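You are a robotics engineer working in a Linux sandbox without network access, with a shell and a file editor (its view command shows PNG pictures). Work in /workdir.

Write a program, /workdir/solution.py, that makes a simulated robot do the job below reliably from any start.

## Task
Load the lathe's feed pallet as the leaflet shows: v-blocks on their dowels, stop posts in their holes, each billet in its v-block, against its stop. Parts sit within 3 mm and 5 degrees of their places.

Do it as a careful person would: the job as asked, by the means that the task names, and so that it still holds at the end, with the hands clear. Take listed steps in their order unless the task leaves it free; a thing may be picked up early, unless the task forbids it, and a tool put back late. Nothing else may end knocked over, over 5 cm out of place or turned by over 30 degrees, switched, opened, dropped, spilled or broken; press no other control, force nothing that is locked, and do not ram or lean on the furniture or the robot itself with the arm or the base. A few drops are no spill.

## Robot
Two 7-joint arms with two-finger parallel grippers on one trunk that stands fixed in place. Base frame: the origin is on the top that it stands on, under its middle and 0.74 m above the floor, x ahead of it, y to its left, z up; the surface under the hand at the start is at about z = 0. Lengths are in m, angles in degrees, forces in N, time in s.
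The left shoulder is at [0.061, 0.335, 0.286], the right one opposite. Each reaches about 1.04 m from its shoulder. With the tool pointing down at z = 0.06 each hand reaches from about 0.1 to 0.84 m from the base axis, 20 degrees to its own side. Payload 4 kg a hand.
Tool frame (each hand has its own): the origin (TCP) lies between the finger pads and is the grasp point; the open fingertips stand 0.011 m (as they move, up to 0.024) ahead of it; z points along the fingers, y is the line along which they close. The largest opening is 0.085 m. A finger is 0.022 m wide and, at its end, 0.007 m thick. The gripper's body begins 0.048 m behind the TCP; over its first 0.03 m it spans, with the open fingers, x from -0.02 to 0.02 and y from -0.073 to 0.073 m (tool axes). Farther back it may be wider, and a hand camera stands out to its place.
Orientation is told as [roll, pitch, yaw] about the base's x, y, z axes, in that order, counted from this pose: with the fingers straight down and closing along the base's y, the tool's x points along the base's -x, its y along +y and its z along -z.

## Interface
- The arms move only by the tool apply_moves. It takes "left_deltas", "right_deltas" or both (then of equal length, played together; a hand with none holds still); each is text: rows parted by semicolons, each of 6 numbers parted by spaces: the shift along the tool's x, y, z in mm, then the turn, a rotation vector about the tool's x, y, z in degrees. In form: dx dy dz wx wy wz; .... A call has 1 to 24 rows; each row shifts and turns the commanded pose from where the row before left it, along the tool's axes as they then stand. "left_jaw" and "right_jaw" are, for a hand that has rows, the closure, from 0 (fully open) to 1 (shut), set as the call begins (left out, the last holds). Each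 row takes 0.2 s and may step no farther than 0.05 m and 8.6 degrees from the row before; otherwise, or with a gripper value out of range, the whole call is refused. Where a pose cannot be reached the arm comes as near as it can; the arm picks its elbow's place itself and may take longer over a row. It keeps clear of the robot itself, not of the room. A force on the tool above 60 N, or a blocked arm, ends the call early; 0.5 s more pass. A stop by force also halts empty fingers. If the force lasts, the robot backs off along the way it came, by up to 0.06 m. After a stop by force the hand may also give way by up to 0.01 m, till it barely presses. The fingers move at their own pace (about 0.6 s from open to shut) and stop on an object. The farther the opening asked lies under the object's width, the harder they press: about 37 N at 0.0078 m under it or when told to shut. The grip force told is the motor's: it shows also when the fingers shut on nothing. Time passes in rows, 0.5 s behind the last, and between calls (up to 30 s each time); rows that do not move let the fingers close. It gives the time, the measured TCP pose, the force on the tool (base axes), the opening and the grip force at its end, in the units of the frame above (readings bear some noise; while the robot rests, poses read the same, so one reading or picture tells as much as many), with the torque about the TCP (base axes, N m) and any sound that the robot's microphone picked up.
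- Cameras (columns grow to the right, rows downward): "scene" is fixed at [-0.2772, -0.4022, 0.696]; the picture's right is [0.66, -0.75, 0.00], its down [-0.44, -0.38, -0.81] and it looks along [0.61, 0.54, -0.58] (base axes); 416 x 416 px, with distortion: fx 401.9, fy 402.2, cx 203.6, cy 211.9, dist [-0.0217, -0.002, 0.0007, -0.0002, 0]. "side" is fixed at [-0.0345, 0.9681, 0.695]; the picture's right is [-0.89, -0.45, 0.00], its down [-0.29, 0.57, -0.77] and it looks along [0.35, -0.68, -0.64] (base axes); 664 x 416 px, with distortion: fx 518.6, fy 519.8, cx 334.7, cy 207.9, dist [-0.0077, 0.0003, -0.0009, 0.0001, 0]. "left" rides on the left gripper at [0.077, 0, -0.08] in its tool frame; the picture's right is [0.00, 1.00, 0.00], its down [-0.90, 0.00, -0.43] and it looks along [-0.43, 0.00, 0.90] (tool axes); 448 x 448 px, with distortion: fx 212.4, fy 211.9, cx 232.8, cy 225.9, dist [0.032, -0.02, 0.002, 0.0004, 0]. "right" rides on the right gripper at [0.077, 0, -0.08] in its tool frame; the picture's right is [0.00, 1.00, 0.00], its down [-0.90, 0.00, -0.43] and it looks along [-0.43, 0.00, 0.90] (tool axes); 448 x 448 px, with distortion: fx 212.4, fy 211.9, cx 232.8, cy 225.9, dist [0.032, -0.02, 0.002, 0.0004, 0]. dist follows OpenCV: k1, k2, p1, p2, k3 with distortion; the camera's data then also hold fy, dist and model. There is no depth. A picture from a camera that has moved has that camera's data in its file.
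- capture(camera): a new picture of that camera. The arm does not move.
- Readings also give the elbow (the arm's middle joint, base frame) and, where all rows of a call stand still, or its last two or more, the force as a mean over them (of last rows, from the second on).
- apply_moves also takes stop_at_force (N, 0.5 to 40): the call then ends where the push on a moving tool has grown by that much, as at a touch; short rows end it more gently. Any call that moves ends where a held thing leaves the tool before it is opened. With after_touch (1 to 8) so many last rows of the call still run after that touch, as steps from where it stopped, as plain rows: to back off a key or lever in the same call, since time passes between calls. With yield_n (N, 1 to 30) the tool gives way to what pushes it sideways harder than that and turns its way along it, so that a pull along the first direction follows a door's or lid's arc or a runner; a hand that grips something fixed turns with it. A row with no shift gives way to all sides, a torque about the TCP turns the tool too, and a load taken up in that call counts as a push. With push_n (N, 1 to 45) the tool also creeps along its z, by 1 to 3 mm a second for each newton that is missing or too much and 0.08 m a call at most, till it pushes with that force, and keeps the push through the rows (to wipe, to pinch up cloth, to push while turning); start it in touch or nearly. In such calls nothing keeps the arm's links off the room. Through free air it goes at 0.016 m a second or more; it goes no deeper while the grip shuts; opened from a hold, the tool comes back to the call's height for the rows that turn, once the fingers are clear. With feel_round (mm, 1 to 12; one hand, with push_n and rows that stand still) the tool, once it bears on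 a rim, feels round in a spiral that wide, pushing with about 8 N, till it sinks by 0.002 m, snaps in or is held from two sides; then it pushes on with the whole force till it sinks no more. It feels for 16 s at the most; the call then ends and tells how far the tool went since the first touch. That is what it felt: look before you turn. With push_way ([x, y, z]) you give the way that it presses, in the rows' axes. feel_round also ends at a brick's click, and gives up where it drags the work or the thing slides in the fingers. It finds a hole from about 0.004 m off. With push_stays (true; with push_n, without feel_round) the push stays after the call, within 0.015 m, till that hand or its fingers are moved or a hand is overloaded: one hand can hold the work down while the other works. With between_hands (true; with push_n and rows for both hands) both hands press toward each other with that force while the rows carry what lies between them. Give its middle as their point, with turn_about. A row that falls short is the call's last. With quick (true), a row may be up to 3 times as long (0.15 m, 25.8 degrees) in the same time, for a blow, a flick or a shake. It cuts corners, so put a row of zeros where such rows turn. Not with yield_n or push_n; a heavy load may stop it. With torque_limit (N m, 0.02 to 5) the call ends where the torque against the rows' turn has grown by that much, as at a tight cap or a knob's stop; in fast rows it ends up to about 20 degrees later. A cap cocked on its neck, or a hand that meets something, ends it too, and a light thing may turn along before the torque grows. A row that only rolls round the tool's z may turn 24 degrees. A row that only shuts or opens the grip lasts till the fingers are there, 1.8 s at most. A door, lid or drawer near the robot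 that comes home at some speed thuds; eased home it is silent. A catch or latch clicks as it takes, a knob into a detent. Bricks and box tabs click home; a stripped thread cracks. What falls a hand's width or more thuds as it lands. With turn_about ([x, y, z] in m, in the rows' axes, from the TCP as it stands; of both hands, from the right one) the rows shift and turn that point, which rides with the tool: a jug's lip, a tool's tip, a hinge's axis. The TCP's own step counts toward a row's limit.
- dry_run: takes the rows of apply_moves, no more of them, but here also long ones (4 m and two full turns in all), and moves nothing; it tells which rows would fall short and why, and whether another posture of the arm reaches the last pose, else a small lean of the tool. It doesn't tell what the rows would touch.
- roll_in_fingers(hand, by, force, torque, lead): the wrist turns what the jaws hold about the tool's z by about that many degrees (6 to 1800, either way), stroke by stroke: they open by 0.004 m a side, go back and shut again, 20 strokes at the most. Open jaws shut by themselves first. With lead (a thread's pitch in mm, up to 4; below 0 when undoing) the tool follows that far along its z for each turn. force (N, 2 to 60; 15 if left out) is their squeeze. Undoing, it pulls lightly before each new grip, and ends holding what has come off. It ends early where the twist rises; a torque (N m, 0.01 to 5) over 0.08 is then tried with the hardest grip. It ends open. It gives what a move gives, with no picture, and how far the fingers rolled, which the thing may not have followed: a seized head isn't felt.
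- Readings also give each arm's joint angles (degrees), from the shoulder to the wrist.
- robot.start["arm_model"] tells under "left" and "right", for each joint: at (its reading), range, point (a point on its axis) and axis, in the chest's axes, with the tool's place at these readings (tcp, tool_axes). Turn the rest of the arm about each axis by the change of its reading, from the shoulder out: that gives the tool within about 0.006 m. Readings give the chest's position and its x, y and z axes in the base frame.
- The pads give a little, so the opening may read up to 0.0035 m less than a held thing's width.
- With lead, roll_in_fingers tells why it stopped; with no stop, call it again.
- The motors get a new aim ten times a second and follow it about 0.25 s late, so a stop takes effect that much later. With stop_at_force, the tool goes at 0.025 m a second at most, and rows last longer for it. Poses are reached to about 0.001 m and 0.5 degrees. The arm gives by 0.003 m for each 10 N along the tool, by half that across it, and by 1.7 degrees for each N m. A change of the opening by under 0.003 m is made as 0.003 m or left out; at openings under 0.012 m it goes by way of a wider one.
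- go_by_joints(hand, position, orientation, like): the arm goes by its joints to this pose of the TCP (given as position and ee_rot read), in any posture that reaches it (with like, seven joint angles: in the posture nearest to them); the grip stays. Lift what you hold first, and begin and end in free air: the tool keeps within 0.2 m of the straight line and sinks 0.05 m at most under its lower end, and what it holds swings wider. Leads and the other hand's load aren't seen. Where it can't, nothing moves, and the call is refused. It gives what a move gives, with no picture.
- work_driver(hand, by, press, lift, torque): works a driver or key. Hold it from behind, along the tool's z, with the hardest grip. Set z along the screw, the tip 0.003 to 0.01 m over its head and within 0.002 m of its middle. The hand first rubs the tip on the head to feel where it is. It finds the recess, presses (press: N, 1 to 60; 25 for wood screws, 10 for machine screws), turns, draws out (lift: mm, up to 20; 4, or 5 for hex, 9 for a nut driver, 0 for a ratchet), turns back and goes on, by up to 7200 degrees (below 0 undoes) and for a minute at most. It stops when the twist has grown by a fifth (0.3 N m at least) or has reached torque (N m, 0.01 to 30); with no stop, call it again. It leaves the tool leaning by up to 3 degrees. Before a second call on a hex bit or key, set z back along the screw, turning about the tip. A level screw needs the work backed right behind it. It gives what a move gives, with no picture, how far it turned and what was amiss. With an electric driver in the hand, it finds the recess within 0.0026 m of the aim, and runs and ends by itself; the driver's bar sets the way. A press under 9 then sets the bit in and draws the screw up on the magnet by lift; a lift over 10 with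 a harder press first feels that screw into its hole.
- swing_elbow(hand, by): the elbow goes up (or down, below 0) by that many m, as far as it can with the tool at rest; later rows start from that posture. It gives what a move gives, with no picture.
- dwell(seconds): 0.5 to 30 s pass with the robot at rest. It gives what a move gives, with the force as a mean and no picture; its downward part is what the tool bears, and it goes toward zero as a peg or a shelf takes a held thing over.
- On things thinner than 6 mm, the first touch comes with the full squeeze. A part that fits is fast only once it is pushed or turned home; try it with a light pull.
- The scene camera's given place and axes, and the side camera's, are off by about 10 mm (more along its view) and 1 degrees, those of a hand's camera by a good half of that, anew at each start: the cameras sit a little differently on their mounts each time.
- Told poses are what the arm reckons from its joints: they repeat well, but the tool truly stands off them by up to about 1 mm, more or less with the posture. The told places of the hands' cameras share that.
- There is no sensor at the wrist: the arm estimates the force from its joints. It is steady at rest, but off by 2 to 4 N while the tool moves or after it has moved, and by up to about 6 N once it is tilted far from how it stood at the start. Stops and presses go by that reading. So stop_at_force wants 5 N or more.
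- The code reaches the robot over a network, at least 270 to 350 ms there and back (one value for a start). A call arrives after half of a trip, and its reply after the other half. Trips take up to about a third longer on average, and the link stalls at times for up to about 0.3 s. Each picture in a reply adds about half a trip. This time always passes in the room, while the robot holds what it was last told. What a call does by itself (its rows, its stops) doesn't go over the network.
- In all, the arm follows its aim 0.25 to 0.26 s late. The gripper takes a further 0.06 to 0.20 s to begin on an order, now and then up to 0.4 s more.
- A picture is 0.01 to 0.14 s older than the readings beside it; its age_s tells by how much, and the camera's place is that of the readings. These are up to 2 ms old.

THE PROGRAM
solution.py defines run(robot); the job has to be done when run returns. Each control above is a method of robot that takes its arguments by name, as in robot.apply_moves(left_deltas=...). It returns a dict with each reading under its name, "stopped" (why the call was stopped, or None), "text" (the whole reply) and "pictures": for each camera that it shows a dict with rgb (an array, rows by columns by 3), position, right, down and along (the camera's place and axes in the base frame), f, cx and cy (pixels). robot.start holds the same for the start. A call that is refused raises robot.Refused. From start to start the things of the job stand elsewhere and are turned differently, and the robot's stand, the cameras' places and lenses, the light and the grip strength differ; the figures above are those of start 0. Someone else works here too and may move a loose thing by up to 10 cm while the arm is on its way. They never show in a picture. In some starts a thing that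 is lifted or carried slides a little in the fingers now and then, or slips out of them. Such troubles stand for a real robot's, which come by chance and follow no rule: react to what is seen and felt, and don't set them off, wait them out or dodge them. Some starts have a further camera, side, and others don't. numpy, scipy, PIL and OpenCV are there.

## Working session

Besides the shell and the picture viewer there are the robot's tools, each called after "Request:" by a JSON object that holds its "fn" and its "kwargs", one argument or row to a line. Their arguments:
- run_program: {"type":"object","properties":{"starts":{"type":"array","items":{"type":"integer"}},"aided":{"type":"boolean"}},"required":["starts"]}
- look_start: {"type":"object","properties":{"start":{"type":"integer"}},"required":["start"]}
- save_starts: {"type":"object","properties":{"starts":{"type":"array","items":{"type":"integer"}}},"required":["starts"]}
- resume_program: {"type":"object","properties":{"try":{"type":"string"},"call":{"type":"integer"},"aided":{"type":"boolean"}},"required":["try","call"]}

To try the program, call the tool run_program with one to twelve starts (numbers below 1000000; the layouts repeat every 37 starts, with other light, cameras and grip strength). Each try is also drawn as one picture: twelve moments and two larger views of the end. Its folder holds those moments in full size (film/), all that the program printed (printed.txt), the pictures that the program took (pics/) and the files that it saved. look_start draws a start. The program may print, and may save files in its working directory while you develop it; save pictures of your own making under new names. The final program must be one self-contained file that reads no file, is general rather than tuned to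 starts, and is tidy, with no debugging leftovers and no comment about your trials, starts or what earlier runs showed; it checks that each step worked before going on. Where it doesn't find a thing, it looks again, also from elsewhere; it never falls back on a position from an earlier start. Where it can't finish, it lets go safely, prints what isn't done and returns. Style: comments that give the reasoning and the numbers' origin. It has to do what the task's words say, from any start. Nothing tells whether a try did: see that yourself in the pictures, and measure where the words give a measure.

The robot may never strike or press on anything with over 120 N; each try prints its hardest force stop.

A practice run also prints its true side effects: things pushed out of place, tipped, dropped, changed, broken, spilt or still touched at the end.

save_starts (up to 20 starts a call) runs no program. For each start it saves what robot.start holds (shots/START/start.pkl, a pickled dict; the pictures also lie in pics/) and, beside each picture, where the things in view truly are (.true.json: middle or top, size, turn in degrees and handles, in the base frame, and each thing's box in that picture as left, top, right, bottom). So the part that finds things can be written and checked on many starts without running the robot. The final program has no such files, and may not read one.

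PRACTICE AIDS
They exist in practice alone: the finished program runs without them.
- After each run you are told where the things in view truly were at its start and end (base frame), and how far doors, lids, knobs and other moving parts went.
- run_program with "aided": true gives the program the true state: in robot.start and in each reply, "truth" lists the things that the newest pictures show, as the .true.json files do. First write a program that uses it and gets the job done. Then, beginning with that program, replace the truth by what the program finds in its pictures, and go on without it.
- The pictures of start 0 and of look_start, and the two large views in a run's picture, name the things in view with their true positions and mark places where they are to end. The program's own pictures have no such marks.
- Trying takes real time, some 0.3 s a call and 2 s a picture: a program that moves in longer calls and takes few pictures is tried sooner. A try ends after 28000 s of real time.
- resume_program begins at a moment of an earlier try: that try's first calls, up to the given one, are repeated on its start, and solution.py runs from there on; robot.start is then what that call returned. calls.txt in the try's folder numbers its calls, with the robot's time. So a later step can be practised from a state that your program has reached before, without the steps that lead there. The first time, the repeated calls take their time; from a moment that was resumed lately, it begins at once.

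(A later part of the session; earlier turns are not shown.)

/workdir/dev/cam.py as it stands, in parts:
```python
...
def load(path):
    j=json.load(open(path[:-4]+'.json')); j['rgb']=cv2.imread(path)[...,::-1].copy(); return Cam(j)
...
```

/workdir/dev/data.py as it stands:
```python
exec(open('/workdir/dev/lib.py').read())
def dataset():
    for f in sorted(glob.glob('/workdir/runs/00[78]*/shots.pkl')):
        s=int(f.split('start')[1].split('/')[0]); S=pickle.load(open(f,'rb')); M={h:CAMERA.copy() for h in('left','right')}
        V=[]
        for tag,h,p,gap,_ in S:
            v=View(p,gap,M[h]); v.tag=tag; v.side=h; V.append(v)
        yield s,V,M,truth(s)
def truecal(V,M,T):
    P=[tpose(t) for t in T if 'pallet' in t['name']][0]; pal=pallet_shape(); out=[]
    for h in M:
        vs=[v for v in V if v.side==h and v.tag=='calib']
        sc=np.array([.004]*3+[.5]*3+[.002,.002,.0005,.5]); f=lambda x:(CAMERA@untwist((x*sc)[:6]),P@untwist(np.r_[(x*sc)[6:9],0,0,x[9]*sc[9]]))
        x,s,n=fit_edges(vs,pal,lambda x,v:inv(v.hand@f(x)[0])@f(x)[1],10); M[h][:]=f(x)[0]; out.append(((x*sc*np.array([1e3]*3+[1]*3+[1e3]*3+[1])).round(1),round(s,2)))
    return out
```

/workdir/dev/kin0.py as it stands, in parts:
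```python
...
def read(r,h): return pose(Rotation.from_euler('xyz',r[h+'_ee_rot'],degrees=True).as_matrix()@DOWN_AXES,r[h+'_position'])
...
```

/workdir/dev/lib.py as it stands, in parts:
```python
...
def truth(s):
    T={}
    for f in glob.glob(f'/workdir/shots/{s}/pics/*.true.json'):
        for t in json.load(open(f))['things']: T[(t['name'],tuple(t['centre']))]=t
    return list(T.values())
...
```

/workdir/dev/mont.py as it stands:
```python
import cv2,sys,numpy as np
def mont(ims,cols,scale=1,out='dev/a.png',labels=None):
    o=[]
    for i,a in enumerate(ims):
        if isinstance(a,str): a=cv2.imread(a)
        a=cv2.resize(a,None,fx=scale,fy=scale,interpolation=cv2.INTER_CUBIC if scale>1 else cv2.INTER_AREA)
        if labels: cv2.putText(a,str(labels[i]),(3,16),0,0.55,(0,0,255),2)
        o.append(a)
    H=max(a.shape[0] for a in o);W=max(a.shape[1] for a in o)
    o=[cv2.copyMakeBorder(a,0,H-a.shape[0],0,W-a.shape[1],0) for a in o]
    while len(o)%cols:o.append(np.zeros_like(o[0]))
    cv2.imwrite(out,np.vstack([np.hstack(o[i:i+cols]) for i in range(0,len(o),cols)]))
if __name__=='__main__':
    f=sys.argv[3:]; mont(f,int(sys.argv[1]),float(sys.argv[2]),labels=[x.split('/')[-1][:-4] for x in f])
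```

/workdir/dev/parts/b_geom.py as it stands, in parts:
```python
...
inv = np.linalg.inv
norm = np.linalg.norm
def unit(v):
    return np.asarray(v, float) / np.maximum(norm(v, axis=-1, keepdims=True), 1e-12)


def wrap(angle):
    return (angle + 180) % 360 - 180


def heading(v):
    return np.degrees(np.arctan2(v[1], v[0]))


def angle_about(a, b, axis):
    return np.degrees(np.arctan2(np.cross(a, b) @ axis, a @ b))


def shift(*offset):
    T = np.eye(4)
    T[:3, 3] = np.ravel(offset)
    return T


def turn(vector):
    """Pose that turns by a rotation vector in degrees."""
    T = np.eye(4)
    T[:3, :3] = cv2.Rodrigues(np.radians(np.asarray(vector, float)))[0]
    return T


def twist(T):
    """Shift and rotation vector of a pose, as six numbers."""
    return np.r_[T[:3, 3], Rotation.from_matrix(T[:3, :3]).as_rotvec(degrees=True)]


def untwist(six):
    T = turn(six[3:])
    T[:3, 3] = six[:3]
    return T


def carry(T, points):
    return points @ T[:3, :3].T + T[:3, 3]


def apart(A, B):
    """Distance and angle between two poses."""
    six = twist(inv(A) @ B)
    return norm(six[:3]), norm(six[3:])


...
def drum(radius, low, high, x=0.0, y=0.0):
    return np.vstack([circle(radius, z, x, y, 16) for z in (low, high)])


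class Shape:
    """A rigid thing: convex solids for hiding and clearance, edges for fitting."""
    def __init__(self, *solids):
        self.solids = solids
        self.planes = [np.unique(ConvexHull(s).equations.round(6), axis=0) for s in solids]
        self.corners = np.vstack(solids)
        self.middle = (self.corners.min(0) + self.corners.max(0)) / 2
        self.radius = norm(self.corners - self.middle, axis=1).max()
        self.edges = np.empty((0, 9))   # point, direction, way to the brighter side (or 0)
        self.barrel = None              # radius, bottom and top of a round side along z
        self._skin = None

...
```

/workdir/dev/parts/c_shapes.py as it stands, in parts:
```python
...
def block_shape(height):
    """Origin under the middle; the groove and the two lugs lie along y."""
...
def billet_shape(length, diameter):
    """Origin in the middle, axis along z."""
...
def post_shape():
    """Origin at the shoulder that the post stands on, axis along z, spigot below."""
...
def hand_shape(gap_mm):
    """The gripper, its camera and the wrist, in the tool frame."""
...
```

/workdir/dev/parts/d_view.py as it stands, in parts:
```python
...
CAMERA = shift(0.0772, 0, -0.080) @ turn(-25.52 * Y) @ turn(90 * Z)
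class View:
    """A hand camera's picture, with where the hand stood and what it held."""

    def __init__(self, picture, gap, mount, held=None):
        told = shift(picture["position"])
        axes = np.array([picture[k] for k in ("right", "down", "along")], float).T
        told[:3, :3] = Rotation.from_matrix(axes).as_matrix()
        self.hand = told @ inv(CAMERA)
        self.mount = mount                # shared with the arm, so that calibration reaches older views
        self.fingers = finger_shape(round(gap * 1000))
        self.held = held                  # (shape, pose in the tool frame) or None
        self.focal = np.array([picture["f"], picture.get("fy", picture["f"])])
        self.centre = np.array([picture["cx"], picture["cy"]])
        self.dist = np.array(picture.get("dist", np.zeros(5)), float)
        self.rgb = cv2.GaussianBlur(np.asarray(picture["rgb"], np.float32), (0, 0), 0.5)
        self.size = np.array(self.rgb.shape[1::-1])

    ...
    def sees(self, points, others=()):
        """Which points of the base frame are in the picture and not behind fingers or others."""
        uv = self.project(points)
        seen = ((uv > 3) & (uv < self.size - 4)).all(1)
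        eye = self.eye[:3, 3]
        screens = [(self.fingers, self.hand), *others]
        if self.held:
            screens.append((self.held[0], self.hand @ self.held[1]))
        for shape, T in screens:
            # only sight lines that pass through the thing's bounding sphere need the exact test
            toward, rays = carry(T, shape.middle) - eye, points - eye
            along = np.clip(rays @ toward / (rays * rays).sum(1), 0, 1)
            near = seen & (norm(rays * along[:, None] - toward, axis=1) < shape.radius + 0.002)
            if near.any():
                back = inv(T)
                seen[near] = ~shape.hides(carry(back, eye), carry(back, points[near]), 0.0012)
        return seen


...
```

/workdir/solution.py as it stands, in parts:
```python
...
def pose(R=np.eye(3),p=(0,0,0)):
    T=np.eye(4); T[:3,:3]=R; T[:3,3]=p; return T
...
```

View /workdir/dev/a.png

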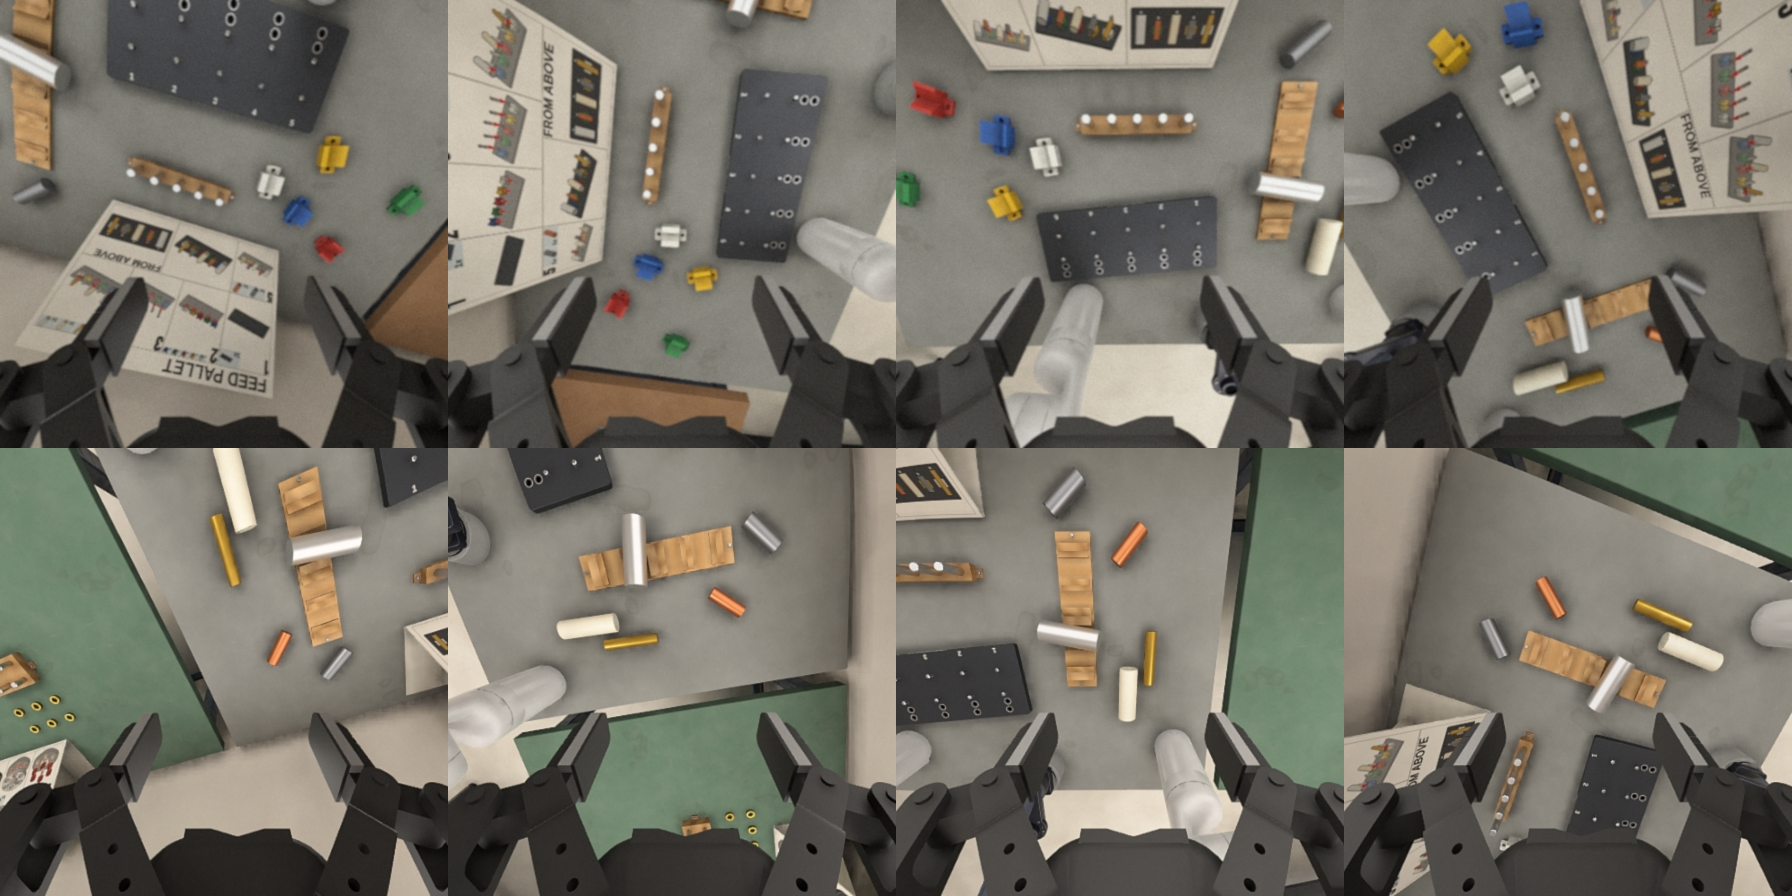

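```bash
cd /workdir && python3 -c "
exec(open('dev/lib.py').read())
for s in (0,5,22):
    st=pickle.load(open(f'shots/{s}/start.pkl','rb'))
    m=st['arm_model']['left']
    print(s,st['chest position'], type(m), list(m.keys()) if isinstance(m,dict) else len(m))
    if s==0: print(m)
    print(st['left_joint angles'],st['right_joint angles'],st['left_position'],st['right_position'])
for t in truth(5): print(t['name'],t['centre'],t['yaw'])
for s in range(37):
    T=truth(s); p=[t for t in T if 'pallet' in t['name']][0]; print(s,p['centre'][:2],p['yaw'],len(T),end=' | ')
"
```

```text
0 [-0.0001, -0.0001, 0.2857] <class 'dict'> ['at', 'range', 'point', 'axis', 'slides', 'tcp', 'tool_axes']
{'at': [6.86, 24.32, -32.08, 90.98, 13.62, 68.63, 138.35], 'range': [[-175.0, 175.0], [-126.0, 126.0], [-175.0, 175.0], [2.0, 145.0], [-175.0, 175.0], [-117.0, 117.0], [-175.0, 175.0]], 'point': [[0.06, 0.33, -0.1283], [0.0606, 0.3353, 0.0], [0.1474, 0.3313, 0.1917], [0.2298, 0.316, 0.3848], [0.3711, 0.1821, 0.3102], [0.4447, 0.1164, 0.2716], [0.4447, 0.1164, 0.1042]], 'axis': [[0.0, 0.0, -1.0], [0.1194, 0.9928, 0.0], [0.409, -0.0492, 0.9112], [0.5817, 0.7835, -0.2188], [0.696, -0.6186, -0.3646], [0.6644, 0.7473, 0.0005], [0.0002, 0.0005, -1.0]], 'slides': [False, False, False, False, False, False, False], 'tcp': [0.4447, 0.1164, -0.0379], 'tool_axes': [[-1.0, -0.0002, -0.0002], [-0.0002, 1.0, 0.0005], [0.0002, 0.0005, -1.0]]}
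[6.9, 24.3, -32.1, 91.0, 13.6, 68.6, 138.4] [-20.4, 19.1, -57.3, 89.6, 16.2, 80.2, 141.6] [0.4447, 0.1164, 0.248] [0.4207, -0.1862, 0.3239]
5 [0.0, -0.0002, 0.2859] <class 'dict'> ['at', 'range', 'point', 'axis', 'slides', 'tcp', 'tool_axes']
[135.6, -51.8, 81.4, 98.9, 50.9, 91.2, 122.1] [3.3, 21.8, -37.5, 81.1, 13.2, 81.5, 139.2] [0.4643, 0.2825, 0.2532] [0.4441, -0.1194, 0.3239]
22 [0.0, 0.0, 0.2858] <class 'dict'> ['at', 'range', 'point', 'axis', 'slides', 'tcp', 'tool_axes']
[-6.1, 16.6, -35.1, 99.2, 10.3, 67.5, 148.1] [-15.1, 15.2, -47.5, 86.6, 11.3, 83.1, 147.1] [0.4187, 0.1899, 0.2615] [0.4191, -0.19, 0.347]
pallet plate [0.537, 0.153, 0.015] -95.0
blue v-block [0.827, -0.104, 0.017] 150.0
stop post [0.638, -0.115, 0.038] 180.0
aluminium billet [0.24, -0.03, 0.034] -180.0
green v-block [0.968, 0.094, 0.013] -102.0
stop post [0.594, -0.115, 0.038] 180.0
copper billet [0.376, -0.14, 0.014] 152.0
red v-block [0.889, -0.245, 0.016] -14.0
stop post [0.55, -0.115, 0.038] 180.0
nylon billet [0.187, 0.122, 0.02] 86.0
yellow v-block [0.713, 0.064, 0.014] 107.0
stop post [0.506, -0.115, 0.038] 180.0
steel billet [0.143, -0.153, 0.016] 159.0
white v-block [0.726, -0.05, 0.012] -34.0
stop post [0.462, -0.115, 0.038] -180.0
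brass billet [0.176, 0.029, 0.019] -175.0
0 [0.226, 0.211] -93.0 16 | 1 [0.27, 0.039] -97.0 16 | 2 [0.251, 0.134] -82.0 16 | 3 [0.273, 0.218] 87.0 16 | 4 [0.277, 0.112] 102.0 16 | 5 [0.537, 0.153] -95.0 16 | 6 [0.278, 0.111] -82.0 16 | 7 [0.267, 0.181] -111.0 16 | 8 [0.248, -0.018] 71.0 16 | 9 [0.269, 0.114] -86.0 16 | 10 [0.248, 0.078] -96.0 16 | 11 [0.295, 0.198] -91.0 16 | 12 [0.293, 0.124] -84.0 16 | 13 [0.222, 0.216] 95.0 16 | 14 [0.326, 0.105] -91.0 16 | 15 [0.259, 0.148] 90.0 16 | 16 [0.286, 0.211] 80.0 16 | 17 [0.264, 0.193] -85.0 16 | 18 [0.331, 0.193] -87.0 16 | 19 [0.276, 0.178] 76.0 16 | 20 [0.297, 0.067] -93.0 16 | 21 [0.266, 0.201] -80.0 16 | 22 [0.325, 0.193] -92.0 16 | 23 [0.265, 0.218] -102.0 16 | 24 [0.223, 0.166] -86.0 16 | 25 [0.31, 0.21] -89.0 16 | 26 [0.263, 0.1] -90.0 16 | 27 [0.303, 0.152] -92.0 16 | 28 [0.264, 0.1] 111.0 16 | 29 [0.295, 0.189] -91.0 16 | 30 [0.246, 0.2] 92.0 16 | 31 [0.296, 0.21] -87.0 16 | 32 [0.313, 0.1] -90.0 16 | 33 [0.306, 0.181] -78.0 16 | 34 [0.277, 0.191] -95.0 16 | 35 [0.307, 0.213] -97.0 16 | 36 [0.306, 0.063] -90.0 16 | 
```

```bash
cd /workdir
python3 - <<'EOF'
import re
p='/workdir/dev/parts/d_view.py'; s=open(p).read()
s=s.replace('''    """A hand camera's picture, with where the hand stood and what it held."""

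    def __init__(self, picture, gap, mount, held=None):''','''    """A hand camera's picture, with where the hand stood."""

    def __init__(self, picture, gap, mount):''')
s=s.replace('''        self.held = held                  # (shape, pose in the tool frame) or None
''','')
s=s.replace('''        screens = [(self.fingers, self.hand), *others]
        if self.held:
            screens.append((self.held[0], self.hand @ self.held[1]))
        for shape, T in screens:''','''        for shape, T in [(self.fingers, self.hand), *others]:''')
open(p,'w').write(s)
p='/workdir/dev/parts/b_geom.py'; s=open(p).read()
s=s.replace('''        self.middle = (self.corners.min(0) + self.corners.max(0)) / 2
''','''        self.low, self.high = self.corners.min(0), self.corners.max(0)
        self.middle = (self.low + self.high) / 2
''')
s=s.rstrip('\n')+'''


def clearance(points, obstacles, enough=0.05):
    """The least distance from points to obstacles, given as (shape, pose); at most enough."""
    middle = (points.min(0) + points.max(0)) / 2
    radius = norm(points.max(0) - middle)
    for shape, T in obstacles:
        if norm(carry(T, shape.middle) - middle) < radius + shape.radius + enough:
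            local = (points - T[:3, 3]) @ T[:3, :3]
            local = local[((local > shape.low - abs(enough)) & (local < shape.high + abs(enough))).all(1)]
            if len(local):
                enough = min(enough, shape.distance(local).min())
    return enough


'''
open(p,'w').write(s)
EOF
cat > dev/parts/e_arm.py <<'EOF'
# ------------------------------------------------------------------ the arms
# The lengths are those of robot.start["arm_model"].

SHOULDER = {"left": np.array([0.06, 0.33, 0.2857]), "right": np.array([0.06, -0.33, 0.2857])}
MIRROR = {"left": 1, "right": -1}
UPPER_ARM, FOREARM, HAND = 0.4208, 0.3143, 0.3095
OPEN = 0.0853                           # the gap at a closure of 0; it falls in proportion
DOWN = np.diag([-1.0, 1, -1, 1])        # the tool's axes at roll, pitch and yaw 0
ROD = Shape(drum(0.05, -0.03, 0.35))    # about one link of an arm


class Trouble(Exception):
    """A step did not work as planned; the job goes on from what the pictures show."""


def posture(side, T):
    """Joint angles, elbow and wrist for a tool pose, with the elbow straight up."""
    shoulder, fingers, s = SHOULDER[side], T[:3, 2], MIRROR[side]
    wrist = T[:3, 3] - HAND * fingers
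    reach, out = norm(wrist - shoulder), unit(wrist - shoulder)
    hinge = unit(np.cross(Z, out))
    cosine = np.clip((UPPER_ARM ** 2 + reach ** 2 - FOREARM ** 2) / (2 * UPPER_ARM * reach), -1, 1)
    upper = cosine * out + np.sqrt(1 - cosine ** 2) * np.cross(out, hinge)
    elbow = shoulder + UPPER_ARM * upper
    fore = unit(wrist - elbow)
    bend = unit(np.cross(fore, fingers))
    angles = [-s * heading(out), angle_about(Z, upper, hinge), 0, angle_about(upper, fore, hinge),
              s * angle_about(hinge, bend, fore), angle_about(fore, fingers, bend),
              s * angle_about(-bend, T[:3, 1], fingers)]
    return np.array(angles), elbow, wrist


def strain(side, T):
    """0 for an easy pose, 1 at the edge of the joints' ranges, more where it is out of reach.

    The edges lie a little inside the ranges, and away from a straight elbow or
    wrist, where the arm could not move the tool in every direction.
    """
    q = posture(side, T)[0]
    return max(0, (abs(q[0]) - 140) / 25, (q[3] - 128) / 14, (45 - q[3]) / 27, (abs(q[4]) - 90) / 60,
               (q[5] - 100) / 13, (30 - q[5]) / 16, (abs(q[6]) - 135) / 33)


def to_polar(side, T):
    """A pose as: the wrist's radius and bearing from the shoulder, the TCP's height, the
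    tool's lean (a level rotation vector) and its spin, both seen along that bearing.

    Paths that are straight in these numbers stay within reach and never wind
    the last joint through its stop, which lies at a spin of 0 and 360.
    """
    angles, _, wrist = posture(side, T)
    out = wrist - SHOULDER[side]
    seen = turn(-heading(out) * Z) @ T
    lean = unit(np.cross(-Z, seen[:3, 2])) * np.degrees(np.arccos(np.clip(-seen[2, 2], -1, 1)))
    about = 180 - MIRROR[side] * angles[6]
    spin = about + wrap(heading((turn(-lean) @ seen @ DOWN)[:, 0]) - about)
    return np.array([norm(out[:2]), heading(out), T[2, 3], lean[0], lean[1], spin])


def from_polar(side, polar):
    radius, bearing, height, lean_x, lean_y, spin = polar
    swing = turn(bearing * Z)
    T = swing @ turn([lean_x, lean_y, 0]) @ turn(spin * Z) @ DOWN
    T[:3, 3] = SHOULDER[side] + radius * swing[:3, 0] + HAND * T[:3, 2]
    T[2, 3] = height
    return T


def polar_path(side, stops, step):
    """Poses through the polar stops, at most step and 7 degrees apart (a row may have 8.6)."""
    poses = [from_polar(side, stops[0])]
    for a, b in zip(stops, stops[1:]):
        for count in itertools.count(1):
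            leg = [from_polar(side, a + (b - a) * k / count) for k in range(count + 1)]
            gaps = np.array([apart(p, q) for p, q in zip(leg, leg[1:])])
            if (gaps <= (step, 7)).all():
                break
        poses += leg[1:] if gaps.max() > 1e-6 else []
    return poses[1:]


def link_points(side, T):
    """Points along the middle of the upper arm and the forearm."""
    _, elbow, wrist = posture(side, T)
    return np.vstack([np.linspace(SHOULDER[side], elbow, 8)[3:], np.linspace(elbow, wrist, 7)[1:]])


class Arm:
    """One arm, its gripper and its camera."""

    def __init__(self, robot, side):
        self.robot, self.side = robot, side
        self.mount = CAMERA.copy()
        self.load = None                # the thing in the fingers
        self.grip = None                # and its pose in the tool frame
        self.note(robot.start)
        self.aim = self.pose            # rows count from the commanded pose, so it is kept track of

    def note(self, reply):
        def reading(name):
            return np.array(reply[f"{self.side}_{name}"], float)
        self.pose = shift(reading("position"))
        self.pose[:3, :3] = Rotation.from_euler("xyz", reading("ee_rot"), degrees=True).as_matrix()
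        self.pose = self.pose @ DOWN
        self.gap = float(reading("finger_gap"))
        self.force = reading("ft_force")
        self.elbow = reading("elbow")
        self.stopped = reply.get("stopped")

    def follow(self, poses, gap=None, **options):
        """Go through poses, one row each.  Returns False where the call was stopped."""
        if gap is not None:
            options[f"{self.side}_jaw"] = float(np.clip(1 - gap / OPEN, 0, 1))
        for first in range(0, len(poses), 24):
            part = poses[first:first + 24]
            rows = [twist(inv(a) @ b) * [1000, 1000, 1000, 1, 1, 1] for a, b in zip([self.aim, *part], part)]
            options[f"{self.side}_deltas"] = ";".join(" ".join(f"{v:.3f}" for v in row) for row in rows)
            self.note(self.robot.apply_moves(**options))
            if self.stopped:
                self.aim = self.pose
                return False
            self.aim = part[-1]
        return True

    def line(self, goal, step=0.02, gap=None, **options):
        """Go straight to goal."""
        way = twist(inv(self.aim) @ goal)
        count = int(max(norm(way[:3]) / step, norm(way[3:]) / 6)) + 1
        return self.follow([self.aim @ untwist(way * k / count) for k in range(1, count + 1)], gap, **options)

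    def settle(self, goal):
        """Go straight to goal, then make up for what the joints' friction and the load's weight leave."""
        moved = self.line(goal, 0.01) and self.follow([goal])
        for _ in range(3):
            distance, angle = apart(self.pose, goal)
            if not moved or distance < 0.0004 and angle < 0.35:
                break
            self.aim = self.pose
            moved = self.line(goal, 0.01) and self.follow([goal])
        return moved

    def fingers(self, gap):
        """Open or close; the still rows cover the gripper's delay and travel."""
        self.follow([self.aim] * 4, gap)

    def swing(self, goal):
        """Go by the joints, into the posture that posture() describes."""
        orientation = Rotation.from_matrix((goal @ DOWN)[:3, :3]).as_euler("xyz", degrees=True)
        self.note(self.robot.go_by_joints(hand=self.side, position=goal[:3, 3].tolist(),
                                          orientation=orientation.tolist(),
                                          like=posture(self.side, goal)[0].tolist()))
        self.aim = self.pose

    def look(self):
        return View(self.robot.capture(camera=self.side)["pictures"][self.side], self.gap, self.mount)

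    def body(self):
        """The arm as obstacles for the other one."""
        parts = [(hand_shape(85), self.pose)]
        wrist = self.pose[:3, 3] - HAND * self.pose[:3, 2]
        for a, b in ((self.elbow, SHOULDER[self.side]), (self.elbow, wrist)):
            parts.append((ROD, shift(a) @ turn(unit(np.cross(Z, b - a)) * np.degrees(np.arccos(unit(b - a)[2])))))
        return parts


EOF
python3 -c "
exec(open('dev/lib.py').read())
print(len(hand_shape(50).skin),len(block_shape(.03).skin),len(billet_shape(.12,.045).skin),len(post_shape().skin))
T=from_polar('left',[.5,20,.1,10,-20,100]); print(to_polar('left',T),posture('left',T)[0],strain('left',T))
import timeit; print(timeit.timeit(lambda:strain('left',T),number=200)/200, timeit.timeit(lambda:from_polar('left',[.5,20,.1,10,-20,100]),number=200)/200)
for r in (.24,.26,.28,.3,.33,.6,.65,.7,.72):
  print(r,[ (posture('left',from_polar('left',[r,0,z,0,l,180]))[0][[1,3,5]].round().tolist(), round(strain('left',from_polar('left',[r,0,z,0,l,180])),2)) for z,l in ((.02,0),(.12,0),(.02,20),(.02,-30))])
"
python3 -c "
exec(open('dev/data.py').read())
import cv2
ims=[]
for s in (17,30):
  S=pickle.load(open(f'runs/008_start{s}/shots.pkl','rb'))
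  ims+=[p['rgb'][...,::-1].copy() for t,h,p,g,_ in S if t=='calib'][:4]
mont(ims,4,1)
"
```

```text
1085 250 106 180
[  0.5  20.    0.1  10.  -20.  100. ] [-20.          40.66735326   0.          93.41385684  21.69600128
  27.40148845  62.29440371] 0.16240697178582963
0.00017389212500120265 3.883586500023739e-05
0.24 [([32.0, 145.0, 3.0], np.float64(1.67)), ([11.0, 138.0, 31.0], np.float64(0.74)), ([36.0, 145.0, 18.0], np.float64(1.24)), ([42.0, 146.0, 37.0], np.float64(1.5))]
0.26 [([32.0, 141.0, 7.0], np.float64(1.47)), ([13.0, 135.0, 32.0], np.float64(0.51)), ([36.0, 142.0, 22.0], np.float64(0.98)), ([41.0, 142.0, 33.0], np.float64(1.5))]
0.28 [([33.0, 138.0, 10.0], np.float64(1.28)), ([15.0, 132.0, 33.0], np.float64(0.28)), ([37.0, 138.0, 25.0], np.float64(0.72)), ([41.0, 138.0, 29.0], np.float64(1.5))]
0.3 [([34.0, 134.0, 12.0], np.float64(1.1)), ([17.0, 129.0, 35.0], np.float64(0.05)), ([37.0, 134.0, 29.0], np.float64(0.46)), ([41.0, 135.0, 26.0], np.float64(1.5))]
0.33 [([35.0, 129.0, 17.0], np.float64(0.84)), ([20.0, 124.0, 37.0], 0), ([38.0, 129.0, 33.0], np.float64(0.07)), ([42.0, 129.0, 21.0], np.float64(1.5))]
0.6 [([56.0, 71.0, 53.0], 0), ([49.0, 67.0, 65.0], 0), ([58.0, 71.0, 71.0], 0), ([60.0, 71.0, 19.0], np.float64(0.72))]
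0.65 [([63.0, 56.0, 62.0], 0), ([56.0, 51.0, 73.0], 0), ([64.0, 56.0, 80.0], 0), ([66.0, 56.0, 28.0], np.float64(0.15))]
0.7 [([71.0, 35.0, 73.0], np.float64(0.36)), ([67.0, 27.0, 86.0], np.float64(0.65)), ([73.0, 36.0, 92.0], np.float64(0.34)), ([75.0, 36.0, 40.0], np.float64(0.34))]
0.72 [([77.0, 22.0, 81.0], np.float64(0.84)), ([76.0, 6.0, 98.0], np.float64(1.46)), ([78.0, 23.0, 99.0], np.float64(0.81)), ([80.0, 24.0, 47.0], np.float64(0.8))]
```

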